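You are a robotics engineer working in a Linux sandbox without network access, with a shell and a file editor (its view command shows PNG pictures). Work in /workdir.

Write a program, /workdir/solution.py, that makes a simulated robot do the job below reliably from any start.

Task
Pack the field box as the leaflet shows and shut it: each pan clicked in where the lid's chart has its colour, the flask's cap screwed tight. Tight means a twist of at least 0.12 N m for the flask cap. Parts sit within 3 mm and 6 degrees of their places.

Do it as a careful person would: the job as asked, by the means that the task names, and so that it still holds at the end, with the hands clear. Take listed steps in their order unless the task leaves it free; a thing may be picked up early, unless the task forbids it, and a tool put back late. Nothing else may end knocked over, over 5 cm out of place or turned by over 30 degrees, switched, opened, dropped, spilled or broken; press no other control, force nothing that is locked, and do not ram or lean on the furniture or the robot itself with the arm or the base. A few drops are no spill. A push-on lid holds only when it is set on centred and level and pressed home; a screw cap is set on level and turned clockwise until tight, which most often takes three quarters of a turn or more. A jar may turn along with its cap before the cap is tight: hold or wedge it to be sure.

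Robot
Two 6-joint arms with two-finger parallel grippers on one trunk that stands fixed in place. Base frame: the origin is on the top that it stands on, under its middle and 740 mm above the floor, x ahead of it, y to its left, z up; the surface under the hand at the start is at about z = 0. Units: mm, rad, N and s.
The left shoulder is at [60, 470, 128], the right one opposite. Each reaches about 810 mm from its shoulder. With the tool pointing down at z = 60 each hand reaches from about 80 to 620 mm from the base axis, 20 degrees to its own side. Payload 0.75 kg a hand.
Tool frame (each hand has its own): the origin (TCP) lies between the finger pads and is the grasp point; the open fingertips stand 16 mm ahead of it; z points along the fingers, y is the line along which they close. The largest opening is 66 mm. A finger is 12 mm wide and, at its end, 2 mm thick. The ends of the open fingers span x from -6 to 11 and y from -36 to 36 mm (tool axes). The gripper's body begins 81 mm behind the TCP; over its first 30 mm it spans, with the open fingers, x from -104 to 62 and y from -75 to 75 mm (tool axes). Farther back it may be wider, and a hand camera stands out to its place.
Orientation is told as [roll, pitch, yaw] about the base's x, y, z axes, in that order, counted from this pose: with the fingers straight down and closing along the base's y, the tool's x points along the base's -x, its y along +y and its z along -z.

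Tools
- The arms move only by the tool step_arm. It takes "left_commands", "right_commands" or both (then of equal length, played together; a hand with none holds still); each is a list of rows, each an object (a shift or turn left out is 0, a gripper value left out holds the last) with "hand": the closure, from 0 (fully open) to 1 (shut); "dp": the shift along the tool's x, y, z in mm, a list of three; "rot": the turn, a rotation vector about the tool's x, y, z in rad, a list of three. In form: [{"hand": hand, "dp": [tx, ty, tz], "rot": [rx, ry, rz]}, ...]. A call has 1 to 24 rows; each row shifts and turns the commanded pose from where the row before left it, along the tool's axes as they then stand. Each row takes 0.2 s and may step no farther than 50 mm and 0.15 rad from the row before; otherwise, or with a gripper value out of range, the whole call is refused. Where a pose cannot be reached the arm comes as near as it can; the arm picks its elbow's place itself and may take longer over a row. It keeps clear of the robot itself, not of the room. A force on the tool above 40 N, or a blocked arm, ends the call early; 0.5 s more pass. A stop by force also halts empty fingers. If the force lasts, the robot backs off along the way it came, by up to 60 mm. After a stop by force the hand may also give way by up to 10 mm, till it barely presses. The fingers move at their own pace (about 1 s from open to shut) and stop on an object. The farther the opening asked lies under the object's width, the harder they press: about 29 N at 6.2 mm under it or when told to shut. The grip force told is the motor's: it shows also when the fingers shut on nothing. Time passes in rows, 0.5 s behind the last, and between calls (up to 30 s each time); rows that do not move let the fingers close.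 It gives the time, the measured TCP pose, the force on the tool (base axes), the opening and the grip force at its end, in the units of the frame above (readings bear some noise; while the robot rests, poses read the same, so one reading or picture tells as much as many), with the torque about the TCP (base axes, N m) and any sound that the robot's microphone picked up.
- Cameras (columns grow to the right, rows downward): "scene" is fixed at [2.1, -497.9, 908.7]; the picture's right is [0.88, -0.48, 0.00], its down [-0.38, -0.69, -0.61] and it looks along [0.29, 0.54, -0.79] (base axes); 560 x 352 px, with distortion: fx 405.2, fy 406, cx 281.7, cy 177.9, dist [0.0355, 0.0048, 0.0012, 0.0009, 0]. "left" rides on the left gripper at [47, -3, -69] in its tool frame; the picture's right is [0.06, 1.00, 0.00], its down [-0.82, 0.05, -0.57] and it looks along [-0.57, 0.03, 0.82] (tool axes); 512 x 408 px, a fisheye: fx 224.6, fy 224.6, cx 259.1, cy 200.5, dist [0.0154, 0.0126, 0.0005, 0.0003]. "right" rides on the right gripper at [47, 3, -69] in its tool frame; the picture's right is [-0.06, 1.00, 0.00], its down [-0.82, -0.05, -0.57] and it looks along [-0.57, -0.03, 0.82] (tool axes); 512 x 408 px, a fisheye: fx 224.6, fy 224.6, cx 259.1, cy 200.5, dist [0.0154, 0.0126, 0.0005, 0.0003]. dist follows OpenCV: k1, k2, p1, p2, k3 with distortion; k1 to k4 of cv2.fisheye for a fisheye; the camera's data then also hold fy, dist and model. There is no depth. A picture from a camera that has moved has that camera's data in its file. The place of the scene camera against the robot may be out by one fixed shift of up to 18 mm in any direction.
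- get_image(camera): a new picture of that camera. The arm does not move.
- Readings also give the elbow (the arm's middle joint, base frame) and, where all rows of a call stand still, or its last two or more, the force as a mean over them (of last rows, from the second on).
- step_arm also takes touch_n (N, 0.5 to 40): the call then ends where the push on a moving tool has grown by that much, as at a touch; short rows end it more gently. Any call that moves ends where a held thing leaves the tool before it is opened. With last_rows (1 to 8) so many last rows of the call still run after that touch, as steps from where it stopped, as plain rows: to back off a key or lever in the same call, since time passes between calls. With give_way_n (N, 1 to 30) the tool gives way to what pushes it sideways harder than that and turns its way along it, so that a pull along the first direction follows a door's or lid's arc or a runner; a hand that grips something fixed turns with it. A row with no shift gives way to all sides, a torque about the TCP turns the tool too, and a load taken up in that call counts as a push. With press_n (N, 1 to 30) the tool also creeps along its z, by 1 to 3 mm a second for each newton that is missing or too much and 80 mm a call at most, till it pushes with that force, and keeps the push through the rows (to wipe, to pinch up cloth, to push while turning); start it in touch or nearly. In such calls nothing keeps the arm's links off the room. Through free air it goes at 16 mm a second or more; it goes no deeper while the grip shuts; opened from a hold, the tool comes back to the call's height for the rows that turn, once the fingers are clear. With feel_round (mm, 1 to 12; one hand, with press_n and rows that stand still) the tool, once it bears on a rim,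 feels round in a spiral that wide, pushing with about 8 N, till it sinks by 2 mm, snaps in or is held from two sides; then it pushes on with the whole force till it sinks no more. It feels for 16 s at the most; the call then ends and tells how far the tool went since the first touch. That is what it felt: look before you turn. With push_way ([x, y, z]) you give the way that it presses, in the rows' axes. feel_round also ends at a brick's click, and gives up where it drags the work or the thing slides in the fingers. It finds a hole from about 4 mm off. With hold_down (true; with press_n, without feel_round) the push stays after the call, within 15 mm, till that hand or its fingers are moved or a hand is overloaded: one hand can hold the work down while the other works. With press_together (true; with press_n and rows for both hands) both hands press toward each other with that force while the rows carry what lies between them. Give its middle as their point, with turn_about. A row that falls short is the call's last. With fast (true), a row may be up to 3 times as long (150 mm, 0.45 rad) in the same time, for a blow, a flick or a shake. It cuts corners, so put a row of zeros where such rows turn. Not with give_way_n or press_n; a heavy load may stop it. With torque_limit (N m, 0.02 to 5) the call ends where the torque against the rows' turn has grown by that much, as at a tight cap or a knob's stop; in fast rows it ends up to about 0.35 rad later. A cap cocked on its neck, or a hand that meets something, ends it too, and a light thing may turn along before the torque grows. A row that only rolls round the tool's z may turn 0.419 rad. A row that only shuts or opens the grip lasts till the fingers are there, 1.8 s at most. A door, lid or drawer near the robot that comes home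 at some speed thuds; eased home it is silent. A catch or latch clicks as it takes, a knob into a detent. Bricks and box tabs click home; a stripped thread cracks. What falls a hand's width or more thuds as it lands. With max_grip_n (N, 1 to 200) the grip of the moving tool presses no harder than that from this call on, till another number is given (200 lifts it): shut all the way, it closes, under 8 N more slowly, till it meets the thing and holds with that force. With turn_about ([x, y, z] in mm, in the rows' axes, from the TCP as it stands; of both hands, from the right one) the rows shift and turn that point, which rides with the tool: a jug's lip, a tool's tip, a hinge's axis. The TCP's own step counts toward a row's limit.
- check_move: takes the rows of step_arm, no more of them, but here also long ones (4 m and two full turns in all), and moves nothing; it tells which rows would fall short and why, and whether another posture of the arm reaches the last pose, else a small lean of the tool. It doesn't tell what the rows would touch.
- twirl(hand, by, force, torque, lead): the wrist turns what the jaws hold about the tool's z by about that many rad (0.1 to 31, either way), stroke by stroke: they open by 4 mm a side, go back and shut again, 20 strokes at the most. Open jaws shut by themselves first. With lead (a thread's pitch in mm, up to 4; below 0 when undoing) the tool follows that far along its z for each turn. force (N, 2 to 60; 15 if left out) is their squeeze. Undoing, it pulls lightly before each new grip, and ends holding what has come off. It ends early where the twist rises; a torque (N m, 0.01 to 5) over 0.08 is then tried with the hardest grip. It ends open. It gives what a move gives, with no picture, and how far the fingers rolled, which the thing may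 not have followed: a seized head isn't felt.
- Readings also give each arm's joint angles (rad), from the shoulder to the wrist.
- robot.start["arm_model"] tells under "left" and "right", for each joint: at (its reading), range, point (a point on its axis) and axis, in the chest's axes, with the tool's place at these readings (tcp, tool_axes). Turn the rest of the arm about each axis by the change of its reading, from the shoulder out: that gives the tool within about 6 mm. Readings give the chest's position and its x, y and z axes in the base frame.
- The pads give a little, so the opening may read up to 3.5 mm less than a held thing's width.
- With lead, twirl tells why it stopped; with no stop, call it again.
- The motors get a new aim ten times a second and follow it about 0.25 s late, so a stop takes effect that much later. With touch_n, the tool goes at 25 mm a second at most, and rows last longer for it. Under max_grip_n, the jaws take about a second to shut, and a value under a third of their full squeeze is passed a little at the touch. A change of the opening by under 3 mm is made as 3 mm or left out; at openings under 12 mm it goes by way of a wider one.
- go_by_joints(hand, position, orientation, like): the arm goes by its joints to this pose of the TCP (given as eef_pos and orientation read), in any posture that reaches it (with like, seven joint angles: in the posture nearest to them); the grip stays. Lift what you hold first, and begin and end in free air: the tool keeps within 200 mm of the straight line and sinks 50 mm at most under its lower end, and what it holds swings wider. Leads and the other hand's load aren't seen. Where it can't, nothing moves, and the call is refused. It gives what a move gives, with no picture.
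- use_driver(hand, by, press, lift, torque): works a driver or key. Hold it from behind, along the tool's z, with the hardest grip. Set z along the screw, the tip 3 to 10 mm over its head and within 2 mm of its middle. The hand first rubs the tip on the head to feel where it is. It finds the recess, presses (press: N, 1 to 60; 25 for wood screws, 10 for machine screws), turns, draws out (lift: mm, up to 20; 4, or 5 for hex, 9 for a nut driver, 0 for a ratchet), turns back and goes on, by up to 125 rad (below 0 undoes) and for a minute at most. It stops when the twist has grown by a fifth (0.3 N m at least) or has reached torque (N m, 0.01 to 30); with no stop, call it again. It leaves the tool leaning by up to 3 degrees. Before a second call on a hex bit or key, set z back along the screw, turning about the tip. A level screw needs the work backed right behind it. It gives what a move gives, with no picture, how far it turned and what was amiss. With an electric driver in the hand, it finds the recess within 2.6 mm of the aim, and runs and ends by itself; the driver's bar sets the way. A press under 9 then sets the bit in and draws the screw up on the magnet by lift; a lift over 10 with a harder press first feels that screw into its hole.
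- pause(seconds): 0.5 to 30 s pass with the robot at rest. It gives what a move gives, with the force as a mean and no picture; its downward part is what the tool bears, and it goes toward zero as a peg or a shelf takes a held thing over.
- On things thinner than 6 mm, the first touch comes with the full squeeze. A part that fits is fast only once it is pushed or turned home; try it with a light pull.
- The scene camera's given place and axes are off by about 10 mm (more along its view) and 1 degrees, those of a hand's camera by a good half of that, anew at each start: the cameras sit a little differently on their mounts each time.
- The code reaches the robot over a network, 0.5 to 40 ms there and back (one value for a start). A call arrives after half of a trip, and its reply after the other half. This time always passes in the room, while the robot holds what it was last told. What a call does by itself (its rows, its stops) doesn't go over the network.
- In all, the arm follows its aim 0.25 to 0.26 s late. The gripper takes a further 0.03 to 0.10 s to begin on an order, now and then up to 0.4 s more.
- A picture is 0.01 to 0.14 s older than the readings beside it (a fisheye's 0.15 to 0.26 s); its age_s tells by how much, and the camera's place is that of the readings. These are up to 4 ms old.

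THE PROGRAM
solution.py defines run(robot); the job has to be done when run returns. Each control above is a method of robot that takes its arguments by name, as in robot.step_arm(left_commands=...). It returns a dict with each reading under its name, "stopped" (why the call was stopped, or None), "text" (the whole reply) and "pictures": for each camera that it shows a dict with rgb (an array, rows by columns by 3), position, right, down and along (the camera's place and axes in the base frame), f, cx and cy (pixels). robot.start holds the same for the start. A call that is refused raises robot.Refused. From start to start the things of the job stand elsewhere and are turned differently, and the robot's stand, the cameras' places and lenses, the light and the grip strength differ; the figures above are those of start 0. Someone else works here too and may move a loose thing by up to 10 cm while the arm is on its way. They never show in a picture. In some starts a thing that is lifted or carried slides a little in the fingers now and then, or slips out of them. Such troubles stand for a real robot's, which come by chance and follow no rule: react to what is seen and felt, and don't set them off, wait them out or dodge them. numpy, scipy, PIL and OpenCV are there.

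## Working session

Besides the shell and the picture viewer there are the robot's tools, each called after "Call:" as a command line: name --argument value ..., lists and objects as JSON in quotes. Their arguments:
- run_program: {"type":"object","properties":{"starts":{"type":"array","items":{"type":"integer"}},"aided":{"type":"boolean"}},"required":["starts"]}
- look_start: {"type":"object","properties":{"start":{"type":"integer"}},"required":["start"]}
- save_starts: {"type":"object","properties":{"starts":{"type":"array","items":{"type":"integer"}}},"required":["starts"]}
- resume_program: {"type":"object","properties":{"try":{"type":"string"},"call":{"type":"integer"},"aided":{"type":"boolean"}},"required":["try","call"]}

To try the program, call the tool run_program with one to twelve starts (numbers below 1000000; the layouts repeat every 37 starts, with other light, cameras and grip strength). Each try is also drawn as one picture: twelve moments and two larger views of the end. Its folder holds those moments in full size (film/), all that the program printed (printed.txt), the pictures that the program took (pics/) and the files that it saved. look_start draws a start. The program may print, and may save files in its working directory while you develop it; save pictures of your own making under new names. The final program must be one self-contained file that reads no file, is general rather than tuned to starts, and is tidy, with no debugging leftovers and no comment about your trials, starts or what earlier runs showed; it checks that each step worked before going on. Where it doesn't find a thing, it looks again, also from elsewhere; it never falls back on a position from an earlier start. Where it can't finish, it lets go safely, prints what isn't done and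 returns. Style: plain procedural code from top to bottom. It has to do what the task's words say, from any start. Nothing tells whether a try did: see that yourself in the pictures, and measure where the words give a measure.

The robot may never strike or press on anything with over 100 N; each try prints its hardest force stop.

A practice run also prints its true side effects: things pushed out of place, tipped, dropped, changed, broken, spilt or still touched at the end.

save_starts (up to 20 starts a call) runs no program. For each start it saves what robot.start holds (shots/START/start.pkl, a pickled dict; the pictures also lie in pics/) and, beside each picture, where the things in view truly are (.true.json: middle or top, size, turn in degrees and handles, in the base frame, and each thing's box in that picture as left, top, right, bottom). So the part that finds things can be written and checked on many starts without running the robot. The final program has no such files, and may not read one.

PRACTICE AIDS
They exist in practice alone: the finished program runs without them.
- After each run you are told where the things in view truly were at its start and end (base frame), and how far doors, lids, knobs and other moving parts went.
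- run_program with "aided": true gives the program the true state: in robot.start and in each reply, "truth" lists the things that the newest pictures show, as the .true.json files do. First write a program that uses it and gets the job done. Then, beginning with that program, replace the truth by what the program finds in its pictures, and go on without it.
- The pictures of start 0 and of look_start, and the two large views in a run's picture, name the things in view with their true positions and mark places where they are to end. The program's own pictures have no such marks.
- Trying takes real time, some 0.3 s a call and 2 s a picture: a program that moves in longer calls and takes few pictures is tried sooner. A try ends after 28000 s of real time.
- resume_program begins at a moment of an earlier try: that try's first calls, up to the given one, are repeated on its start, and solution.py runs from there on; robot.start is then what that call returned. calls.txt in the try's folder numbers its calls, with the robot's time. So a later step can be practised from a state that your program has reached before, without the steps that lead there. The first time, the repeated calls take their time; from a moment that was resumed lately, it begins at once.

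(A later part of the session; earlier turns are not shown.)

```bash
cd /workdir && cat src/c_plan.py src/d_motion.py
```

```text
# ---------------------------------------------------------------- planning

OPEN_WIDTH, PAD_MIDDLE, REACH, RELAY_COST = 66.0, 3.5, 599.0, 7.0
EXITS = np.vstack([[0, 0, 35], ring(0, 0, 30, 30, 8)[:, :3], ring(0, 0, 20, 55, 8)[:, :3]])


def shell(x0, x1, y0, y1, z0, z1, spacing=14):
    points = grid(x0, x1, y0, y1, z0, z1, spacing)
    return points[(np.isclose(points, [x0, y0, z0]) | np.isclose(points, [x1, y1, z1])).any(1)]


HAND_BODY = np.vstack([shell(-20, 20, -76, 76, -113, -88), grid(-20, 20, -76, 76, -88, -88, 8), shell(38, 62, -16, 16, -108, -80),
                       shell(-116, -58, -21, 21, -155, -108), shell(-58, 25, -30, 30, -150, -113, 20),
                       shell(-35, 35, -35, 35, -240, -150, 24)])
FINGER_SPAN = grid(-35, 35, -63, 63, -53, -53, 18)


@functools.lru_cache(maxsize=64)
def hand_points(opening):
    """Points on the fingers and the gripper's body, in the frame of the fingertips."""
    points = [HAND_BODY]
    for h in (0, 3, 7, 12, 18, 25, 33, 42, 52, 63, 75):
        k = min(h, 63)
        rim = grid(-1 - 0.4 * k, 9.5 + 0.35 * k, opening / 2 + 0.09 * k, opening / 2 + 2 + 0.43 * k, -h, -h, 5 + h / 4)
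        points += [rim, rim * [1, -1, 1]]
    return np.vstack(points)


def obstacles(skip=()):
    """All that an arm has to keep clear of, but for the things named."""
    solids, box = furniture(), box_pose()
    if W["lid"] is not None:
        solids += [(name, T, half + 3) for name, T, half in lid_solids()]
        solids += [solid("floor", box, -133, 133, -73, 73, 0, 7)]
        solids += [solid("box", box, *block) for block in (
            (-133, 133, -73, -70, 0, 13), (-133, 133, 70, 78, 0, 15), (-133, -130, -73, 73, 0, 13),
            (130, 133, -73, 73, 0, 13), (25, 31, 11.5, 17.5, 0, 31), (-123.5, -117.5, 11.5, 17.5, 0, 31),
            (25, 28, -61, -44, 0, 17), (-119, -116, -61, -44, 0, 17),
            (-20.5, -14.5, -61.5, -43.5, 0, 16), (-76.5, -70.5, -61.5, -43.5, 0, 16))]
    for name in [*W["loose"], *W["boxed"]]:
        solids += part_solids(name, place_of(name))
    return [s for s in solids if s[0] not in skip]


def distances(cloud, solids):
    """How near each point is to a solid, up to 40 mm."""
    least = np.full(len(cloud), 40.0)
    low, high = cloud.min(0), cloud.max(0)
    for _, T, half in solids:
        extent = abs(T[:3, :3]) @ half + 40
        if (T[:3, 3] + extent > low).all() and (T[:3, 3] - extent < high).all():
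            outside = abs((cloud - T[:3, 3]) @ T[:3, :3]) - half
            least = np.minimum(least, norm(np.maximum(outside, 0), axis=1) + np.minimum(outside.max(1), 0))
    return least


def room_at_base(hand, T):
    """How far the hand is outside the zone that the robot keeps clear round the arm's own base."""
    fingers, wrist = apply(T, FINGER_SPAN), apply(T, [0, 0, -150])
    out = [norm((points - shoulder_of(hand))[..., :2], axis=-1) for points in (fingers, wrist)]
    return min((out[0] - 103 + 0.3 * np.maximum(0, fingers[:, 2] - 70)).min(), out[1] - 150)


def clearances(hand, angles, points, solids):
    """For each set of joint angles, how near the points on the hand and the forearm come to a solid."""
    rooms = []
    for q in angles:
        elbow, wrist, T = arm_points(shoulder_of(hand), q)
        cloud = np.vstack([apply(T, points), np.linspace(elbow, wrist, 12) - [0, 0, 28]])
        low = cloud[:, 2] < T[2, 3] + 45
        rooms.append(min(room_at_base(hand, T),
                         *(distances(half, solids).min() for half in (cloud[low], cloud[~low]) if len(half))))
    return np.array(rooms)


def stretch(hand, T):
    return norm(apply(T, [0, 0, -WRIST_TO_TCP - TCP_TO_TIP]) - shoulder_of(hand))


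def within_limits(hand, q):
    return np.clip(q, JOINT_LOW + offsets(hand), JOINT_HIGH + offsets(hand))


def within_reach(hand, T):
    q = joints_for(hand, T)
    return stretch(hand, T) < REACH and (q == within_limits(hand, q)).all()


def part_points(name):
    x, y, z = np.array(PARTS[name]["size"]) / [2, 2, 1]
    return shell(-x, x, -y, y, 0, z, 11)


def rise_of(name):
    """How far the hand goes straight up from a part's place before it may go sideways."""
    part = PARTS[name]
    return max(part["entry"] + 8, part["size"][2] - part["hold"] + 5)


def way_out(hand, start, points, solids, room=6):
    """How awkward it is to get from a tight pose to a roomy one, and that pose."""
    best = (np.inf, None)
    for shift in EXITS:
        way = [shifted(start, share * shift) for share in (0.3, 0.65, 1)]
        if within_reach(hand, way[-1]):
            rooms = clearances(hand, [joints_for(hand, P) for P in way], points, solids)
            lack = max(0, *([min(room, 6), 10, 18] - rooms))
            if rooms.min() > min(0, room):
                best = min(best, (lack ** 2 / 30 + norm(shift[:2]) / 200, way[-1]), key=first)
            if lack == 0:
                break
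    return best


def way_in(hand, name, T, G, opening, solids):
    """How awkward it is to come down to a part at T with the grip G, and the roomy pose to come from."""
    poses = [raised(T @ G, share * rise_of(name)) for share in (0.05, 0.5, 1)]
    if not all(within_reach(hand, P) for P in poses):
        return np.inf, None
    points = hand_points(opening)
    room = clearances(hand, [joints_for(hand, P) for P in poses], points, solids).min()
    if room < 0.5:
        return np.inf, None
    cost, gate = way_out(hand, poses[-1], np.vstack([points, apply(inv(G), part_points(name))]), solids, room)
    return cost + max(0, 6 - room) ** 2 / 8 + (max(0, stretch(hand, poses[0]) - 560) / 22) ** 2, gate


@functools.lru_cache(maxsize=None)
def grips_of(name):
    """The ways to hold a part, the plainest first.

    G is the pose of the fingertips in the part's frame and `across` the part's width between them.
    They come down at `start` to a width of `span`; where that is askew, the part turns as they close.
    """
    part, grips = PARTS[name], []
    for (axis, place, across, cost, skew), lean, roll, lift in itertools.product(
            [(*grip, 0) for grip in part["grips"]] + part.get("askew", []),
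            np.radians([0, 10, -10, 20, -20, 30, -30, 37, -37]), np.radians([0, 15, -15]), (0, 3)):
        if roll and (across > 20 or abs(lean) > 0.4) or (roll or lift) and (skew or name == "brush"):
            continue
        height = part["hold"] + lift + 4 * abs(np.sin(lean)) + abs(np.sin(roll)) * (across / 2 - 2)
        cost += (lean / 0.25) ** 2 + (roll / 0.15) ** 2 + lift * (2 if name == "tube" else 1)
        span = min(OPEN_WIDTH - 9, round(across / np.cos(skew) + 20 * abs(np.tan(skew))))
        for yaw in np.arange(0, 2 * PI, PI / 6 if name == "cap" else PI) + (1 - axis) * PI / 2:
            G, start = (pose(rot_z(yaw + more) @ DOWN @ rot_x(roll) @ rot_y(lean), (place, 0, height))
                        @ pose(t=(-PAD_MIDDLE, 0, 0)) for more in (0, skew))
            grips.append({"cost": cost, "G": G, "across": across, "start": start, "span": span})
    return sorted(grips, key=lambda grip: grip["cost"])


def seats_of(name):
    """The poses in the box's frame in which a part is rightly packed."""
    turns = PARTS[name]["turns"]
    return [W["seats"][name] @ flat(0, 0, 2 * PI * k / turns) for k in range(turns)]


def round_part(name):
    """The obstacles to taking or putting a part: all but itself and what it lies on."""
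    under = {"brush": ["rests"], "cap": ["flask"] if "flask" in W["boxed"] else []}
    return obstacles([name, "table", "floor"] + under.get(name, []))


def wrist_cost(hand, a, b):
    return 0.15 * abs(joints_for(hand, a)[5] - joints_for(hand, b)[5])


def best_seat(hand, name, G, across, start, solids):
    """The cost and the seat of the best way to pack a part that is held with the grip G."""
    return min(((way_in(hand, name, box_pose() @ seat, G, across + 5, solids)[0]
                 + wrist_cost(hand, start, box_pose() @ seat @ G), seat) for seat in seats_of(name)), key=first)


def free_spots(name):
    """Poses in which a part can be laid down in the open, those between the arms first."""
    solids, points = obstacles((name, "table")), part_points(name)
    spots = sorted(grid(90, 450, -390, 390, spacing=30),
                   key=lambda p: max(norm(p[:2] - SHOULDER[hand][:2]) for hand in HANDS) + max(0, 160 - p[0]))
    for spot in spots:
        for yaw in np.arange(0, 2 * PI / min(2, PARTS[name]["turns"]), PI / 4):
            T = flat(*spot[:2], yaw, support(spot))
            if distances(apply(T, points), solids).min() > 14:
                yield T


def plan_move(name):
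    """The hand to take a part with, the number of its grip, and the spot to lay it down on for a better grip.

    The spot is None if the part can go straight to its seat.
    """
    def at_spot(cost, hand, index):
        return cost + way_in(hand, name, spot, grips[index]["G"], grips[index]["across"] + 9, solids)[0], hand, index

    T, solids, grips = place_of(name), round_part(name), grips_of(name)
    takes, puts, best = [], [], (np.inf,)
    for hand, (index, grip) in itertools.product(HANDS, enumerate(grips)):
        if grip["cost"] < best[0]:
            take = way_in(hand, name, T, grip["start"], grip["span"] + 9, solids)[0] + W["failed"].get((name, hand, index), 0)
            put = best_seat(hand, name, grip["G"], grip["across"], T @ grip["G"], solids)[0] if grip["cost"] < 7 else np.inf
            takes.append((grip["cost"] + take, hand, index))
            puts.append((grip["cost"] + put, hand, index))
            best = min(best, (grip["cost"] + take + put, hand, index, None), key=first)
    takes, puts = (sorted(way for way in ways if way[0] < np.inf)[:6] for ways in (takes, puts))
    direct = best  #dev
    for spot in itertools.islice(free_spots(name), 160 if takes and puts else 0):
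        if best[0] < takes[0][0] + puts[0][0] + RELAY_COST + 1.5:
            break
        lay, lift = (min(at_spot(*way) for way in ways) for ways in (takes, puts))
        best = min(best, (lay[0] + lift[0] + RELAY_COST, *lay[1:], spot), key=first)
    note("plan", name, best[0], direct[0], best[1:3], to_vector(grips[best[2]]["start"]) if best[0] < np.inf else None, best[-1] if best[-1] is None or best[0] == np.inf else best[-1][:3, 3])  #dev
    if best[0] == np.inf:
        raise Trouble("no arm can take the %s to its place" % name)
    return best[1:]


def between(hand, a, b, stride):
    """Joint angles evenly spaced from a to b, with the hand's places about `stride` apart."""
    way = max(norm(pose_at(hand, a)[:3, 3] - pose_at(hand, b)[:3, 3]), abs(b - a)[[0, 3, 4, 5]].max() * 320,
              abs(b - a)[[1, 2]].max() * 150)
    return list(np.linspace(a, b, int(way / stride) + 2)[1:])


def at_height(hand, q, height):
    """The joint angles with the fingertips raised to a height, drawn in if that is out of reach."""
    T = pose_at(hand, q)
    T = raised(T, max(0, height - T[2, 3]))
    inward = unit((shoulder_of(hand) - T[:3, 3]) * [1, 1, 0])
    while stretch(hand, T) > REACH - 4:
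        T = shifted(T, 3 * inward)
    raised_angles = joints_for(hand, T)
    raised_angles[5] = q[5] + wrap(raised_angles[5] - q[5])
    return within_limits(hand, raised_angles)


def find_path(hand, start, goal, points, solids):
    """Joint angles that lead from start to goal clear of the solids, as low as they can, or None."""
    def room_on(stops):
        path = [q for a, b in zip(stops, stops[1:]) for q in between(hand, a, b, 20)]
        places = np.array([pose_at(hand, q)[:3, 3] for q in path])
        wanted = np.minimum(20, np.min([room + 0.08 * norm(places - pose_at(hand, q)[:3, 3], axis=1) - 1.5
                                        for q, room in zip((start, goal), ends)], 0))
        return (clearances(hand, path, points, solids) - wanted).min()

    ends = np.minimum(20, clearances(hand, [start, goal], points, solids))
    routes = [[start, goal]]
    for height in (55, 80, 120, 165, 200, 240):
        a, b = at_height(hand, start, height), at_height(hand, goal, height)
        routes += [[start, a, b, goal], [start, a, np.r_[b[:5], a[5]], b, goal], [start, a, np.r_[a[:5], b[5]], b, goal]]
    generator = np.random.default_rng(0)
    for _ in range(60):
        a, b = (at_height(hand, q, generator.uniform(100, 260)) for q in (start, goal))
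        a, b = (within_limits(hand, q + generator.normal(size=6) * [0.1, 0.1, 0.1, 0, 0.1, 0.4]) for q in (a, b))
        routes.append([start, a, b, goal])
    best = (-np.inf, None)
    for stops in routes:
        best = max(best, (room_on(stops), stops), key=first)
        if best[0] >= 0:
            break
    note("path", [r is best[1] for r in routes].index(True), best[0], ends)  #dev
    if best[0] < -12:
        return None
    return [q for a, b in zip(best[1], best[1][1:]) if abs(a - b).max() > 1e-3 for q in between(hand, a, b, 40) + [b]]


# ------------------------------------------------------------------ moving

# About how far each soft joint trails its command, and how far it yields to a torque of 1 N m.
PLAY = np.array([3.5, 11, 8, 3, 3, 1.5]) * 1e-3
YIELD = np.array([13, 2.1, 2.4, 25, 15, 25]) * 1e-3
MOST_SAG = 0.07


def opening_of(hand):
    return W["reply"][hand + "_width"]


def force_on(hand):
    return np.array(W["reply"].get(hand + "_mean force") or W["reply"][hand + "_wrist_force"])


def step(hand, rows, **options):
    """Plays rows on one hand, notes the sounds, and returns why the call stopped early, if it did."""
    try:
        W["reply"] = W["robot"].step_arm(**{hand + "_commands": rows}, **options)
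    except W["robot"].Refused as refusal:
        raise Trouble("a move of the %s arm was refused: %s" % (hand, refusal))
    lines = W["reply"]["text"].splitlines()
    heard = [line for line in lines if line.startswith("heard")]
    W["sounds"] += heard
    stopped = W["reply"]["stopped"] or next((line for line in lines if "short by" in line), None)
    if heard or stopped: note("step", heard, stopped)  #dev
    if stopped:
        W[hand]["aim"] = forward(SHOULDER[hand], read_joints(hand, W["reply"]) + W[hand]["sag"])
    return stopped


def check_hold(hand):
    held = W[hand]["held"]
    if held and ("left the tool" in (W["reply"]["stopped"] or "") or opening_of(hand) < W[hand]["across"] / 2):
        W[hand]["held"] = None
        W["fallen"].add(held[0])
        mark_missing(held[0], tips(hand)[:3, 3])
        raise Trouble("the %s slipped out of the fingers" % held[0])


def aimed_joints(hand):
    return backward(SHOULDER[hand], W[hand]["aim"]) + offsets(hand)


def command(hand, angles, stride=45, rest=1, **options):
    """Aims the joints at a list of angles in turn. Returns why the arm stopped early, if it did."""
    moves, aim = [], W[hand]["aim"]
    for q in angles:
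        here, aim = aim, forward(SHOULDER[hand], q - offsets(hand))
        move = to_vector(TIP @ inv(here) @ aim @ inv(TIP))
        count = int(max(norm(move[:3]) / stride, norm(move[3:]) / 0.145)) + 1
        moves += [np.r_[turned(move[3:] * i / count).T @ move[:3], move[3:]] / count for i in range(count)]
    moves += [np.zeros(6)] * rest
    for batch in (moves[k:k + 24] for k in range(0, len(moves), 24)):
        stopped = step(hand, [{"dp": move[:3].tolist(), "rot": move[3:].tolist()} for move in batch], **options)
        if not stopped:
            W[hand]["aim"] = functools.reduce(np.matmul, map(from_vector, batch), W[hand]["aim"] @ inv(TIP)) @ TIP
        check_hold(hand)
        if stopped:
            return stopped
    return None


def move_through(hand, angles, learn=(0.4, 0.25), **options):
    """Takes the joints through a list of angles, with the lead that their sag and their play need.

    Both are learnt anew, by these shares, from where the joints come to rest.
    """
    sag, play, start = W[hand]["sag"], W[hand]["play"], joints(hand)
    ways = np.clip(wrap(np.diff([start, *angles], axis=0)) / 0.001, -1, 1)
    for k in range(1, len(ways)):
        ways[k] = np.where(ways[k] == 0, ways[k - 1], ways[k])
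    stopped = command(hand, np.array(angles) + sag + ways * play, **options)
    if learn and not stopped:
        lack, went = wrap(angles[-1] - joints(hand)), wrap(joints(hand) - start)
        lack = np.where((abs(went) > 0.002) | (abs(lack) > 0.002), lack, 0)
        W[hand]["sag"] = np.clip(sag + learn[0] * lack, -MOST_SAG, MOST_SAG)
        W[hand]["play"] = np.clip(play + learn[1] * lack * ways[-1], 0.6 * PLAY, 1.7 * PLAY)
    return stopped


def move_to(hand, goal, **options):
    """Takes the fingertips straight to a pose nearby."""
    here = tips(hand)
    shift, turn = goal[:3, 3] - here[:3, 3], turn_of(goal[:3, :3] @ here[:3, :3].T)
    shares = np.linspace(0, 1, int(max(norm(shift) / 25, norm(turn) / 0.14)) + 2)[1:]
    return move_through(hand, [joints_for(hand, pose(turned(s * turn) @ here[:3, :3], here[:3, 3] + s * shift))
                               for s in shares], **options)


def miss_of(T, goal, point):
    return np.r_[apply(T, point) - apply(goal, point), turn_of(T[:3, :3] @ goal[:3, :3].T)]


def slopes_at(hand, point):
    """How a point of the hand shifts, and the hand turns, with each joint."""
    q = joints(hand)
    return np.stack([miss_of(pose_at(hand, q + d), tips(hand), point) / 1e-5 for d in np.eye(6) * 1e-5], 1)


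def nudge(hand, goal, point=(0, 0, 0), **options):
    """A small step that brings a point of the hand to its place at the goal pose.

    It is made with the joints that have least play, as long as the hand hardly tilts by that.
    """
    scales = np.array([0.2, 0.2, 0.8, 0.015, 0.015, 0.008])
    miss, slopes = miss_of(tips(hand), goal, point) / scales, slopes_at(hand, point) / scales[:, None]
    for used in ([3, 4, 5], [0, 3, 4, 5], [1, 3, 4, 5], [0, 1, 3, 4, 5]):
        change = np.zeros(6)
        change[used] = np.linalg.lstsq(slopes[:, used], -miss, rcond=None)[0]
        if abs(miss + slopes @ change).max() < 0.8 and abs(change).max() < 0.03:
            return move_through(hand, [joints(hand) + change], **options)
    return move_to(hand, goal, **options)


def settle(hand, goal, tolerance, point=(0, 0, 0), tries=6, headroom=1.0):
    """Nudges the hand until the point is within a sideways tolerance of its goal, or a little above it."""
    for attempt in range(tries + 1):
        miss = miss_of(tips(hand), goal, point)
        note("  settle", miss * [1, 1, 1, 57.3, 57.3, 57.3], W[hand]["sag"][:3] * 1e3, W[hand]["play"][:3] * 1e3)  #dev
        if norm(miss[:2]) < tolerance and abs(miss[2] - headroom) < max(1, tolerance) + headroom and norm(miss[3:]) < 0.012 + 0.01 * tolerance:
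            return True
        if attempt == tries or nudge(hand, goal, point):
            return False


def bear(hand, force, point, stance):
    """Moves the aim so that a point of the hand, which rests on something, pushes down that much more.

    The joints that would twist the hand are steered back to the angles of `stance`.
    """
    torques = -slopes_at(hand, point)[2] * force / 1000
    drift = (joints(hand) - stance) * [1, 0, 0, 1, 0, 1]
    return command(hand, [aimed_joints(hand) + YIELD * torques - 0.8 * drift], stride=4, rest=2)


def lower(hand, goal, point=(0, 0, 0), limit=5.0):
    """Goes down to a pose until the hand is there or rests on something. Returns how far above it ends."""
    learnt, idle = {key: W[hand][key] for key in ("sag", "play")}, force_on(hand)[2]
    for _ in range(12):
        height = miss_of(tips(hand), goal, point)[2]
        if height < 0.3 or force_on(hand)[2] - idle > limit:
            break
        stopped = nudge(hand, raised(goal, max(-0.7, height - 5)), point, rest=2)
        note("  lower", miss_of(tips(hand), goal, point) * DEG, force_on(hand))  #dev
        if stopped:
            break
    W[hand].update(learnt)
    return miss_of(tips(hand), goal, point)[2]


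def relax(hand):
    """Takes the push off the hand where it stands."""
    command(hand, [joints(hand) + W[hand]["sag"]])


def carried_points(hand):
    points, held = hand_points(opening_of(hand)), W[hand]["held"]
    if held:
        points = np.vstack([points, apply(held[1], part_points(held[0]))])
    return points


def back_off(hand, rise, solids):
    """Goes straight up, and then to where there is room."""
    above, points = raised(tips(hand), rise), carried_points(hand)
    gate = way_out(hand, above, points, solids, clearances(hand, [joints(hand)], points, solids)[0] - 1)[1]
    move_to(hand, above, rest=int(gate is None), learn=0)
    if gate is not None:
        move_to(hand, gate)


def path_to(hand, goal):
    return find_path(hand, joints(hand), joints_for(hand, goal), carried_points(hand), obstacles())


def travel(hand, goal, short=0):
    """Takes the fingertips to a pose through free air, or stops so far short of it."""
    path = path_to(hand, goal)
    if path is None:
        raise Trouble("there is no free way for the %s arm" % hand)
    while path and norm((pose_at(hand, path[-1]) - goal)[:3, 3]) < short:
        path.pop()
    if path:
        stopped = move_through(hand, path, learn=(0.8, 0))
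        if stopped or norm((tips(hand) - pose_at(hand, path[-1]))[:3, 3]) > 25:
            W[hand]["sag"] = np.zeros(6)
            W[hand]["aim"] = read_pose(hand, W["reply"])
            raise Trouble("the %s arm did not get where it should: %s" % (hand, stopped))


def set_fingers(hand, opening, **options):
    step(hand, [{"hand": float(np.clip(1 - opening / OPEN_WIDTH, 0, 1))}], **options)
```

```bash
cd /workdir && cat src/e_survey.py src/f_handle.py
```

```text
# ------------------------------------------------------------ looking round

SIDE = {"left": 1, "right": -1}
HIGH = 210.0


def down_at(x, y, z, yaw=0.0):
    return pose(rot_z(yaw) @ DOWN, (x, y, z))


def park(hand):
    """Takes a hand out of the other's way."""
    if SIDE[hand] * tips(hand)[1, 3] < 350 or tips(hand)[2, 3] < 150:
        travel(hand, down_at(260, SIDE[hand] * 420, HIGH))


def nearest_hand(place):
    return min(HANDS, key=lambda hand: norm(place - SHOULDER[hand][:2]))


def call_on(hand):
    park(HANDS[1 - HANDS.index(hand)])


def look_from(hand, x, y, z=HIGH, turn=0.0):
    """A picture from above a point, or from as near to there as the arm can get, with the wrist turned."""
    call_on(hand)
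    points, solids = carried_points(hand), obstacles()
    for share, more in itertools.product((0, 0.15, 0.3, 0.5), (0, 0.5, -0.5, 1, -1)):
        toward = np.array([x + share * (260 - x), y + share * (SIDE[hand] * 100 - y)]) - SHOULDER[hand][:2]
        place = SHOULDER[hand][:2] + unit(toward) * np.clip(norm(toward), 230, np.sqrt(585 ** 2 - (z + 88) ** 2))
        T = down_at(*place, z, np.arctan2(toward[1], toward[0]) + turn + more)
        if within_reach(hand, T) and clearances(hand, [joints_for(hand, T)], points, solids)[0] > 0:
            break
    travel(hand, T)
    return look(hand)


def spot_parts(view, names, seen):
    """Adds the parts that a picture shows better than those before it to `seen`."""
    plan = map_of(view, camera_in(view)[:3, 3], 220, 16)
    for name in names:
        if seen.get(name, (0,))[0] < 0.9:
            seen[name] = max(seen.get(name, (0.6, None)), find_part(view, plan, name), key=first)


def search_for(name):
    """Looks for a part from above: first where it was last known to be, then all over the table."""
    hint, seen = W["hints"].get(name), {}
    places = [np.array([x, y]) for y in (330, -330, 150, -130, 20, 480, -480) for x in (190, 370)]
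    if hint is not None:
        places = [hint] + sorted(places, key=lambda place: norm(place - hint))
    for place, turn in itertools.product(places, (0.9, -0.9)):
        spot_parts(look_from(nearest_hand(place), *place, HIGH, turn), [name], seen)
        if seen[name][0] > 0.75:
            break
    note("search", name, seen[name][0], None if seen[name][1] is None else to_vector(seen[name][1]) * DEG, truth(name))  #dev
    if seen[name][1] is None:
        W["wrong"].pop(name, None)
        raise Trouble("the %s was not found" % name)
    W["loose"][name] = seen[name][1]


def read_chart(views):
    """The pan for each socket as the lid's chart has it, or None while a patch has not been seen.

    Each picture comes with the lid's pose in its camera's frame.
    """
    scores = np.zeros((len(CHART), len(PANS)))
    for view, lid in views:
        for k, middle in enumerate(CHART):
            patch = grid(-9, 9, -12, 12, spacing=3) + middle
            paper = grid(21, 23, -12, 12, spacing=3) * [np.copysign(1, -middle[0]), 1, 1] + middle
            colours = [sample(balanced(view), project(view["lens"], apply(lid, points)))
                       [in_sight(view, np.eye(4), apply(lid, points))] for points in (patch, paper)]
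            if len(colours[0]) > 30 and len(colours[1]) > 8:
                rgb = np.median(colours[0], 0) / np.median(colours[1], 0)
                scores[k] = np.maximum(scores[k], [likeness(rgb, 1, PARTS[name]["colour"]) for name in PANS])
    sockets, pans = linear_sum_assignment(-scores)
    note("chart", scores[sockets, pans], pans)  #dev
    return [PANS[k] for k in pans] if scores[sockets, pans].min() > 0.3 else None


def locate_box(hand):
    """Searches for the box from above, all round the table's middle. Returns the picture and its pose."""
    places = [(250, 30), (180, 90), (320, 100), (200, -40)]
    for x, y in [W["state"][18:20]] * (W["lid"] is not None) + places:
        view = look_from(hand, x, y)
        lid, W["lid"] = W["lid"], LID_OPEN
        box = find_box(view, (x, y), np.radians(np.arange(0, 360, 2.5)))
        if box is not None:
            return view, box
        W["lid"] = lid
    raise Trouble("the box was not found")


def view_box(hand, u, v, turn=0.0):
    """Looks at the box from above a point of it. Returns the picture and the box's pose in it."""
    view = look_from(hand, *apply(box_pose(), [u, v, 0])[:2], 185, turn)
    box = find_box(view)
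    return locate_box(hand) if box is None else (view, box)


def survey():
    """Finds the box, the trays and the parts. Reads the order of the pans from the lid's chart."""
    robot, views = W["robot"], {}
    for hand in HANDS:
        views[hand] = [look_from(hand, x, SIDE[hand] * 310, turn=SIDE[hand] * turn) for x, turn in ((200, 0.85), (360, 0.5))]
        find_mount(hand, [view_of(hand, robot.start["pictures"][hand], robot.start)] + views[hand])
    locate_box("left")
    pictures = []
    for u, v, turn in ((-70, -40, 0.9), (70, -40, -0.9), (0, -70, 0), (-50, -70, -1.4), (50, -70, 1.4),
                       (0, -20, 1.4), (0, -20, -1.4), (0, -40, 2.5), (0, -40, -2.5)):
        view, box = view_box("left", u, v, turn)
        pictures.append((view, inv(camera_in(view)) @ box @ inv(box_pose()) @ lid_pose(W["lid"])))
        W["chart"] = read_chart(pictures)
        if W["chart"] and len(pictures) > 1:
            break
    else:
        raise Trouble("the lid's chart could not be read")
    W["seats"].update(zip(W["chart"], PAN_SOCKETS))
    for u in (70, -70):
        view_box("right", u, -30)
    W["trays"] = [T for score, T in (max(map(search_tray, views[hand]), key=first) for hand in HANDS) if score > 0.1]
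    seen = {}
    for view in views["left"] + views["right"]:
        spot_parts(view, PARTS, seen)
    W["loose"] = {name: T for name, (_, T) in seen.items() if T is not None}
    note("survey", W["state"], {k: (round(float(q), 2), None if T is None else T[:3, 3]) for k, (q, T) in seen.items()})  #dev
    for name in PARTS:
        if name not in W["loose"]:
            with contextlib.suppress(Trouble):
                search_for(name)
    W["rests"] = W["loose"].get("brush")
    return True


# ------------------------------------------------------- taking and putting

def look_for(view, name):
    """Looks for a part in a picture from close above it, and notes its pose. Returns whether it is seen."""
    T, part = place_of(name), PARTS[name]
    for reach, least in ((35, 0.6), (130, 0.75)):
        plan = map_of(view, T[:3, 3], reach + part["size"][0] / 2, T[2, 3] + part["level"])
        quality, found = find_part(view, plan, name)
        note("seen", name, quality, None if found is None else (found[:3, 3] - T[:3, 3], tilt_of(found) * 57.3), truth(name))  #dev
        if quality > least:
            W["loose"][name] = same_way_round(name, found, T)
            return True
    return False


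def close_in(hand, name, G):
    """Measures a part's pose anew from the hand that is to take it, once more if a finger hides it."""
    T, view = place_of(name), look(hand)
    if look_for(view, name):
        return
    if in_sight(view, camera_in(view), apply(T, part_points(name))).mean() < 0.7:
        move_to(hand, raised(T @ G, rise_of(name) + 3))
        if look_for(look(hand), name):
            return
    W["wrong"].setdefault(name, []).append(T[:2, 3])
    mark_missing(name, T[:3, 3])
    raise Trouble("the %s is not where it was" % name)


def grasp(hand, name, grip):
    """Takes a part and lifts it clear. Returns False if it has to be planned for anew."""
    start, span, across = grip["start"], grip["span"], grip["across"]
    call_on(hand)
    set_fingers(hand, span + 12, max_grip_n=PARTS[name]["squeeze"])
    travel(hand, way_in(hand, name, place_of(name), start, span + 9, round_part(name))[1])
    close_in(hand, name, start)
    T = place_of(name)
    gate = way_in(hand, name, T, start, span + 9, round_part(name))[1]
    above = raised(T @ start, rise_of(name))
    if (gate is None or min(norm((P - tips(hand))[:3, 3]) for P in (gate, above)) > 45
            or norm(miss_of(tips(hand), above, (0, 0, 0))[3:]) > 0.5):
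        return False
    settle(hand, above, 1.5)
    settle(hand, T @ start, 1.5, tries=2, headroom=0)
    if norm((tips(hand) - T @ start)[:3, 3]) > 4.5:
        raise Trouble("the fingers did not get round the %s" % name)
    set_fingers(hand, 0)
    note("closed", opening_of(hand), W["reply"][hand + "_gripper_force"])  #dev
    if not across - (12 if name == "sponge" else 5) < opening_of(hand) < (across + span) / 2 + 3:
        set_fingers(hand, span + 12)
        mark_missing(name, T[:3, 3])
        raise Trouble("the fingers did not close on the %s as they should" % name)
    H = inv(grip["G"])
    H[2, 3] = (inv(tips(hand)) @ T @ start @ H)[2, 3]
    W[hand].update(held=(name, H), anchor=None, across=max(across, opening_of(hand)))
    del W["loose"][name]
    back_off(hand, rise_of(name), round_part(name))
    return True


def see_held(hand, view):
    """Measures how the held part sits in the fingers, where it may have slid.

    Each fit starts from the first one in this hold, or from the first since it slid far.
    """
    name, H = W[hand]["held"]
    anchor = H if W[hand]["anchor"] is None else W[hand]["anchor"]
    pitch = 0.005 if name in ("brush", "tube") else 0.03
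    T, share = fit_part(view, name, tips_in(view) @ anchor, [3, 0.8, 1.5, 0.02, pitch, 0.03], (4, 2, 1), True, 0.1)
    if share < 0.6:
        for shift in ((0, 0, 0), (-7, 0, 0), (7, 0, 0), (0, 0, 6)):
            other = fit_part(view, name, tips_in(view) @ shifted(H, shift), [6, 0.8, 5, 0.02, 0.25, 0.04], (6, 3, 1.5), True)
            if other[1] > share + 0.1:
                (T, share), W[hand]["anchor"] = other, None
    note("held", share, to_vector(inv(H) @ inv(tips_in(view)) @ T) * DEG)  #dev
    if share < 0.35:
        raise Trouble("the %s cannot be made out in the fingers" % name)
    W[hand]["held"] = (name, inv(tips_in(view)) @ T)
    if W[hand]["anchor"] is None:
        W[hand]["anchor"] = W[hand]["held"][1]


def let_go(hand):
    """Opens the fingers a little. Returns the pose of the part that they held."""
    H = W[hand]["held"][1]
    W[hand]["held"] = None
    set_fingers(hand, W[hand]["across"] + 5)
    return tips(hand) @ H


def go_to_spot(hand, spots):
    """Carries the held part to over the first of the spots that the hand gets to with ease, and returns that."""
    name, H = W[hand]["held"]
    solids = round_part(name)
    ways, again = itertools.tee((*way_in(hand, name, spot, inv(H), W[hand]["across"] + 9, solids), spot) for spot in spots)
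    for most in (1, np.inf):
        for cost, gate, spot in ways if most == 1 else sorted(again, key=first):
            if cost < most and path_to(hand, gate) is not None:
                travel(hand, gate)
                return spot
    raise Trouble("there is no room to lay the %s down" % name)


def lay_down(hand, spots):
    """Lays the held part down on one of the spots."""
    name, spot = W[hand]["held"][0], go_to_spot(hand, spots)
    with contextlib.suppress(Trouble):
        see_held(hand, look(hand))
    H = W[hand]["held"][1]
    settle(hand, raised(spot @ inv(H), 7), 3, H[:3, 3], 1)
    lower(hand, raised(spot @ inv(H), -2), H[:3, 3])
    relax(hand)
    T = let_go(hand)
    W["loose"][name] = flat(*T[:2, 3], yaw_of(T), spot[2, 3])
    W["wrong"].pop(name, None)
    back_off(hand, rise_of(name), round_part(name))


def box_shift(before):
    """How far any corner of the box has moved since it had this x, y and yaw."""
    change = W["state"][18:] - before
    return norm(change[:2]) + 150 * abs(wrap(change[2]))


def box_stayed(hand):
    """Looks whether the box is still where it was, if it is in sight, and finds it again if it is not."""
    view, before = look(hand), W["state"][18:]
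    if count_of(box_features(view)) >= 45 and find_box(view) is None:
        locate_box(hand)
    return box_shift(before) < 10


def sight(hand):
    """Looks at the held part and the box. Returns the box's pose as this arm sees it, or None."""
    view = look(hand)
    see_held(hand, view)
    return find_box(view)


def seat_for(hand):
    """The seat for the held part, and the pose to come down to it from."""
    (name, H), across = W[hand]["held"], W[hand]["across"]
    cost, seat = best_seat(hand, name, inv(H), across, tips(hand), round_part(name))
    if cost == np.inf:
        raise Trouble("the %s cannot be put in as it is held" % name)
    return seat, way_in(hand, name, box_pose() @ seat, inv(H), across + 5, round_part(name))[1]


def bring(hand):
    """Carries the held part to just over its seat, with an eye on the box. Returns the seat."""
    for _ in range(4):
        travel(hand, seat_for(hand)[1], 125)
        if not box_stayed(hand):
            continue
        seat, gate = seat_for(hand)
        travel(hand, gate)
        before = W["state"][18:]
        box = sight(hand)
        if box is None:
            locate_box(hand)
        elif box_shift(before) < 10:
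            name, H = W[hand]["held"]
            move_to(hand, raised(box @ seat @ inv(H), rise_of(name)))
            settle(hand, raised(box @ seat @ inv(H), PARTS[name]["entry"] + 4), 1.2, H[:3, 3], 3)
            return seat
    raise Trouble("the box was not where it was expected")


def aim_at(hand, seat):
    """From a new picture, the pose that puts the held part on a seat, and the part's foot in the hand."""
    before = W["state"][18:]
    box = sight(hand)
    if box is None or box_shift(before) > 15:
        raise Trouble("the box was lost from sight")
    name, H = W[hand]["held"]
    note("hover", to_vector(inv(box @ seat) @ tips(hand) @ H) * DEG, (inv(H))[:3, 3], truth(name))  #dev
    return box @ seat @ inv(H), H[:3, 3]


def snapped(since):
    """Whether something has snapped in since so many sounds were heard, and has not popped out again."""
    sounds = [sound for sound in W["sounds"][since:] if any(word in sound for word in ("snap", "click", "pop"))]
    return bool(sounds) and sounds[-1].rfind("pop") < max(sounds[-1].rfind("snap"), sounds[-1].rfind("click"))


def press_home(hand, point, most):
    """Pushes down harder and harder, until something snaps in or gives way. Returns whether it snapped."""
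    since, start, stance = len(W["sounds"]), tips(hand), joints(hand)
    for _ in range(10):
        lack = most - force_on(hand)[2]
        if lack < 1 or miss_of(tips(hand), start, point)[2] < -3.5:
            break
        stopped = bear(hand, np.clip(lack, 4, 10), point, stance)
        note("  press", miss_of(tips(hand), start, point) * DEG, force_on(hand))  #dev
        if stopped or snapped(since):
            break
    relax(hand)
    return snapped(since)


def set_down(hand, seat):
    """Lowers the held part into its seat; a pan is pressed as hard as the grip holds it."""
    name, since = W[hand]["held"][0], len(W["sounds"])
    entry = PARTS[name]["entry"]
    for shift in ((0, 0), (0, 0), (0.8, 0.6), (-0.8, -0.6), (0.8, -0.6), (-0.8, 0.6), (0, 0)):
        goal, point = aim_at(hand, seat @ flat(*shift, 0))
        height = max(1, CLEAR_OF_RIBS - seat[2, 3] - inv(W[hand]["held"][1])[2, 3])
        settle(hand, raised(goal, entry + 2), 0.7, point)
        lower(hand, raised(goal, height), point)
        if name not in PANS:
            relax(hand)
        elif snapped(since) or press_home(hand, point, 27):
            return
        for tolerance in (1.2, 1.5, 2.2) if name in ("tube", "brush") else (1.6 if name in PANS else 2.2,):
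            goal, point = aim_at(hand, seat)
            miss = miss_of(tips(hand), goal, point)
            if miss[2] - height > max(1.5, entry / 2 - 1):
                break
            if norm(miss[:2]) < tolerance and abs(miss[5]) < (0.02 * tolerance if name == "tube" else 0.07):
                return
            if name in ("tube", "brush") and tolerance < 2:
                settle(hand, raised(goal, height + 0.5), 0.6, point, 3, 0)
        move_to(hand, raised(tips(hand), entry + 4 - miss[2]), learn=0)
    raise Trouble("the %s does not go into its place" % name)


def push_pan(hand, name, T):
    """Presses a pan that stands in its socket at T home with the shut fingertips."""
    top = pose(tips(hand)[:3, :3], apply(T, [0, 0, PARTS[name]["size"][2]])) @ pose(t=(-PAD_MIDDLE, 0, 0))
    move_to(hand, raised(top, 6), learn=0)
    set_fingers(hand, 0)
    settle(hand, raised(top, 4), 1.5, tries=2)
    lower(hand, raised(top, -4))
    press_home(hand, (PAD_MIDDLE, 0, 0), 38)


def sits(name, view, box, tolerance):
    """Whether a picture shows a packed part in its place, or None if it does not show that clearly."""
    seat = same_way_round(name, W["seats"][name], W["boxed"][name])
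    T, share = fit_part(view, name, box @ seat, [2, 2, 1, 0.02, 0.02, 0.1], (4, 2, 1))
    miss = to_vector(inv(box @ seat) @ T)
    note("after", name, share, miss * DEG, truth(name))  #dev
    if share < 0.4 or norm(miss[:2]) > tolerance or abs(miss[5]) > 0.03 * tolerance:
        return False if share > 0.8 else None
    W["boxed"][name] = seat @ flat(*miss[:2], miss[5])
    return True


def check_seat(name, view, box, tolerance):
    """Whether a part is in its place, by this picture or a second one. If it is not, it counts as loose again."""
    seated = sits(name, view, box, tolerance)
    if seated is None:
        hand = nearest_hand(place_of(name)[:2, 3])
        set_fingers(hand, OPEN_WIDTH)
        seated = sits(name, *view_box(hand, *W["boxed"][name][:2, 3] * [1, 0.5] - [0, 25]), 3.0)
    if not seated:
        W["loose"][name] = box_pose() @ W["boxed"].pop(name)
        W["fallen"].add(name)
    return bool(seated)


def put_in(hand):
    """Sets the held part into its seat, lets go and backs off. Returns whether it sits there."""
    name, since = W[hand]["held"][0], len(W["sounds"])
    seat = bring(hand)
    set_down(hand, seat)
    T = let_go(hand)
    W["loose"][name] = box_pose() @ seat
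    W["wrong"].pop(name, None)
    if name in PANS and not snapped(since):
        push_pan(hand, name, T)
    back_off(hand, max(6, T[2, 3] + PARTS[name]["hold"] + rise_of(name) - tips(hand)[2, 3]), round_part(name))
    set_fingers(hand, W[hand]["across"] + 12)
    if name in PANS and not snapped(since):
        raise Trouble("the %s did not click in" % name)
    del W["loose"][name]
    W["boxed"][name] = seat
    view = look(hand)
    box = find_box(view)
    if box is None:
        view, box = view_box(hand, seat[0, 3], min(seat[1, 3], -20))
    if name in PANS: T, share = fit_part(view, name, box @ seat, [2, 2, 1, 0.02, 0.02, 0.1], (4, 2, 1)); note("after", name, share, to_vector(inv(box @ seat) @ T) * DEG, truth(name))  #dev
    return name in PANS or check_seat(name, view, box, 2.5)
```

```bash
cd /workdir && cat src/g_close.py src/h_job.py
```

```text
# ---------------------------------------------------- the cap and the lid

TWIST, TURN_STEP, ROUND_CAP = 0.18, np.radians(10), 53


def cap_grip(yaw, lean):
    """The pose of the fingertips in the cap's frame."""
    height = PARTS["cap"]["hold"] + 4 * abs(np.sin(lean))
    return pose(rot_z(yaw) @ DOWN @ rot_y(lean), (0, 0, height)) @ pose(t=(-PAD_MIDDLE, 0, 0))


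def plan_strokes():
    """The hand, its lean and its yaws for the longest clockwise stroke on the cap that is clear of the lid."""
    def free(yaw):
        P = cap @ cap_grip(yaw, lean)
        return (within_reach(hand, raised(P, 15))
                and clearances(hand, [joints_for(hand, P)], hand_points(ROUND_CAP), solids)[0] > 2)

    cap, solids, best = place_of("cap"), round_part("cap"), (np.inf,)
    for lean, hand in itertools.product(np.radians([0, 10, -10, 20, -20, 30, -30]), HANDS):
        for is_free, yaws in itertools.groupby(np.arange(3 * PI, 0, -TURN_STEP), free):
            yaws = list(yaws)
            yaws = yaws[max(0, len(yaws) - 16) // 2:][:16]
            cost = 60 / len(yaws) + (lean / 0.25) ** 2
            if is_free and len(yaws) > 3 and cost < best[0]:
                cost += np.mean([way_in(hand, "cap", cap, cap_grip(yaw, lean), ROUND_CAP, solids)[0]
                                 for yaw in (yaws[0], yaws[len(yaws) // 2])])
                best = min(best, (cost, hand, lean, yaws), key=first)
    note("strokes", best[:3], np.degrees(best[3]) if best[0] < np.inf else None)  #dev
    if best[0] == np.inf:
        raise Trouble("no arm can turn the cap")
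    return best[1:]


def see_cap(hand):
    """The cap's pose on the flask as this arm sees it, turned as it is noted."""
    view, before = look(hand), W["state"][18:]
    box = find_box(view)
    if box is None or box_shift(before) > 15:
        raise Trouble("the box was lost from sight")
    cap = box @ W["boxed"]["cap"]
    T, share = fit_part(view, "cap", cap, [1.5, 1.5, 0.7, 0.01, 0.01, 0.001], (3, 2, 1))
    note("cap", share, to_vector(inv(cap) @ T) * DEG, W["state"][18:], truth("flask"))  #dev
    if share < 0.4:
        raise Trouble("the cap cannot be made out on the flask")
    W["boxed"]["cap"] = shifted(W["boxed"]["cap"], (inv(box) @ T - W["boxed"]["cap"])[:3, 3] * [1, 1, 0])
    return box @ W["boxed"]["cap"]


def turn_cap(hand, lean, yaws, twists):
    """One clockwise stroke with a light push. Notes the twists felt, and returns whether the cap is tight."""
    grip = cap_grip(yaws[0], lean)
    cap, yaw = tips(hand) @ inv(grip), yaws[0]
    cap = flat(*cap[:2, 3], yaw_of(cap), cap[2, 3])
    while yaw > yaws[-1] + 0.01:
        idle = np.clip(np.median(twists[:12]), 0, 0.15) if len(twists) > 5 else 0.05
        turn = TURN_STEP if not twists or twists[-1] < idle + 0.07 else TURN_STEP / 2
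        yaw -= turn
        sunk = PITCH * (yaws[0] - yaw) / (2 * PI)
        goal = raised(cap, -0.6 - sunk) @ cap_grip(yaw, lean)
        above = miss_of(tips(hand), goal, (4, 0, 0))[2] > 1.5 and force_on(hand)[2] < 5
        if move_to(hand, goal, learn=(0.4 * above, 0), rest=2):
            raise Trouble("the hand was stopped while it turned the cap")
        twists.append(W["reply"][hand + "_torque"][2])
        W["boxed"]["cap"][2, 3] = max(FLOOR + CAP_DOWN, W["boxed"]["cap"][2, 3] - PITCH * turn / (2 * PI))
        note("  turn", len(twists), np.degrees(yaw), twists[-1], force_on(hand), miss_of(tips(hand), cap @ cap_grip(yaw, lean), (4, 0, 0)) * DEG)  #dev
        if len(twists) > 1 and twists[-1] > idle + TWIST and twists[-2] > idle + TWIST / 3:
            return True
    return False


def screw_cap():
    """Screws the cap down, stroke by stroke, until the twist shows that it is tight."""
    hand, lean, yaws = plan_strokes()
    grip, twists = cap_grip(yaws[0], lean), []
    call_on(hand)
    set_fingers(hand, ROUND_CAP, max_grip_n=200)
    gate = way_in(hand, "cap", place_of("cap"), grip, ROUND_CAP, round_part("cap"))[1]
    travel(hand, gate)
    settle(hand, raised(see_cap(hand) @ grip, rise_of("cap")), 1.5)
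    while len(twists) < 130:
        cap = see_cap(hand)
        settle(hand, cap @ grip, 1.0, inv(grip)[:3, 3], 3, 0)
        set_fingers(hand, 0)
        note("closed", opening_of(hand))  #dev
        if abs(opening_of(hand) - 35) > 3:
            raise Trouble("the fingers did not close on the cap as they should")
        tight = turn_cap(hand, lean, yaws, twists)
        relax(hand)
        set_fingers(hand, ROUND_CAP)
        if tight:
            W["boxed"]["cap"][2, 3] = FLOOR + CAP_DOWN
            back_off(hand, rise_of("cap"), round_part("cap"))
            see_cap(hand)  #dev
            return True
        back = np.linspace(yaws[-1], yaws[0], len(yaws) * (3 if lean else 1))[1:]
        move_through(hand, [joints_for(hand, cap @ cap_grip(yaw, lean)) for yaw in back])
    raise Trouble("the cap does not get tight")


def on_lid(angle, u, yaw, lean, gap=2.0):
    """The pose of the shut fingertips on the outside of the lid, near its front edge."""
    point = apply(lid_pose(angle), [u, -130, LID_DEPTH + gap])
    return pose(rot_z(W["state"][20] + yaw) @ DOWN @ rot_y(lean), point) @ pose(t=(-4, 0, 0))


def plan_push():
    """The hand and its place and turn on the lid with which it can follow the lid all the way round."""
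    solids, best = obstacles(["lid", "table"]), (np.inf,)
    angles = np.radians([128, 108, 85, 60, 30, 0])
    for lean, u, hand, yaw in itertools.product(np.radians([0, 15, -15, 30, -30]), (0, 35, -35, 70, -70, 105, -105),
                                                HANDS, np.arange(8) * PI / 4):
        cost = (u / 50) ** 2 + (lean / 0.3) ** 2 + abs(np.sin(yaw))
        if cost < best[0]:
            poses = [on_lid(angle, u, yaw, lean) for angle in angles]
            if all(within_reach(hand, P) for P in poses + [raised(poses[0], 50)]):
                path = [joints_for(hand, P) for P in poses]
                room = min(*clearances(hand, path, hand_points(0), solids),
                           *clearances(hand, path[:1], hand_points(0), lid_solids()) + 8)
                cost += max(0, 25 - room) ** 2 / 60 + (max(0, stretch(hand, poses[0]) - 560) / 22) ** 2
                if room > 5 and abs(np.diff(path, axis=0)).max() < 1:
                    best = min(best, (cost, hand, (u, yaw, lean)), key=first)
    note("push", best)  #dev
    if best[0] == np.inf:
        raise Trouble("no arm can get behind the lid")
    return best[1:]


def push_lid():
    """Pushes the lid over from behind and follows it down. Returns the hand and its pose on the shut lid."""
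    view_box(plan_push()[0], 0, -20)
    hand, touch = plan_push()
    call_on(hand)
    set_fingers(hand, 0, max_grip_n=200)
    travel(hand, raised(on_lid(np.radians(128), *touch), 50))
    move_to(hand, on_lid(np.radians(128), *touch))
    move_through(hand, [joints_for(hand, on_lid(angle, *touch)) for angle in np.radians(np.arange(124, 7, -4))])
    return hand, on_lid(0, *touch, gap=0)


def shut_lid():
    """Shuts the lid and presses it home. Its height and its catch's click tell that it is shut."""
    since = len(W["sounds"])
    hand, top = push_lid()
    lower(hand, raised(top, -6), (4, 0, 0))
    if abs(miss_of(tips(hand), top, (4, 0, 0))[2]) < 5:
        press_home(hand, (4, 0, 0), 12 if snapped(since) else 38)
    height = miss_of(tips(hand), top, (4, 0, 0))[2]
    note("lid", height, W["sounds"][since:])  #dev
    move_to(hand, raised(tips(hand), 50), learn=0)
    if height < -5 and not snapped(since):
        raise Trouble("the lid was missed")
    W["lid"] = 0.0 if snapped(since) else np.radians(3)
    return True


# ----------------------------------------------------------------- the job

def regroup():
    """After a trouble: takes the hands out of tight places, and lays down what they hold."""
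    for hand in HANDS:
        held = W[hand]["held"]
        if not held and opening_of(hand) > 5:
            set_fingers(hand, opening_of(hand) + 8 * (W["reply"][hand + "_gripper_force"] > 3))
        if tips(hand)[2, 3] < 40:
            back_off(hand, 15, obstacles(["table", "floor"]))
        if held:
            lay_down(hand, itertools.islice(free_spots(held[0]), 400))


def attempt(what, action, tries):
    """Repeats an action until it has worked, and sorts things out after each trouble."""
    troubled = False
    for _ in range(tries):
        try:
            if troubled:
                regroup()
                troubled = False
            if action():
                return True
        except Trouble as trouble:
            print("%s: %s" % (what, trouble))
            note("TROUBLE", what, trouble)  #dev
            troubled = True
    with contextlib.suppress(Trouble):
        regroup()
    return False


def move_part(name):
    """Takes a part one step nearer to its seat. Returns whether it sits there."""
    if place_of(name) is None:
        search_for(name)
    hand, index, spot = plan_move(name)
    try:
        if not grasp(hand, name, grips_of(name)[index]):
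            return False
        if spot is not None:
            lay_down(hand, itertools.chain([spot], itertools.islice(free_spots(name), 160)))
            return False
        return put_in(hand)
    except Trouble:
        W["failed"][name, hand, index] = W["failed"].get((name, hand, index), 0) + 1.5
        raise


def begin(robot):
    W.clear()
    W.update(robot=robot, reply=robot.start, state=np.zeros(21),
             spread=np.diag(np.r_[ARM_SPREAD, ARM_SPREAD, 1, 1, 1] ** 2), lid=None, trays=[], rests=None,
             seats={name: part["seat"] for name, part in PARTS.items()},
             boxed={}, loose={}, hints={}, wrong={}, fallen=set(), failed={}, sounds=[])
    for hand in HANDS:
        W[hand] = {"aim": read_pose(hand, robot.start), "sag": np.zeros(6), "play": PLAY, "held": None, "across": 0}


def pack(name):
    """Puts a part into its place, unless it is there. Returns whether it is."""
    return name in W["boxed"] or attempt(name, lambda: move_part(name), 10)


def look_over():
    """Checks that the parts which merely lie in their places are still there."""
    hand = nearest_hand(apply(box_pose(), [60, 0, 0])[:2])
    set_fingers(hand, OPEN_WIDTH)
    view, box = view_box(hand, 40, -30)
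    for name in [name for name in W["boxed"] if name not in PANS + ["cap"]]:
        check_seat(name, view, box, 3.0)
    return True


def pack_box():
    """The leaflet's steps. Returns those that are not done."""
    undone = []
    names = W["chart"] + ["flask", "cap", "sponge", "tube", "brush", "eraser", "insert"]
    for name in names:
        note("=====", name)  #dev
        if name != "cap":
            pack(name)
        elif "flask" in W["boxed"]:
            W["seats"]["cap"] = raised(W["boxed"]["flask"], CAP_ON)
            if not (pack(name) and attempt(name, screw_cap, 3)):
                undone.append("screwing the cap tight")
    note("=====", "lid")  #dev
    packed = list(W["boxed"])
    attempt("box", look_over, 2)
    undone += ["packing the " + name for name in names if not (name in packed and pack(name))]
    if undone or not attempt("lid", shut_lid, 3) or W["lid"] > 0:
        undone.append("shutting the lid")
    return undone


def run(robot):
    begin(robot)
    undone = pack_box() if attempt("looking round", survey, 3) else ["the whole job"]
    for hand in HANDS:
        with contextlib.suppress(Trouble):
            park(hand)
    print("Not done: " + ", ".join(undone) if undone else "The box is packed and shut.")
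```

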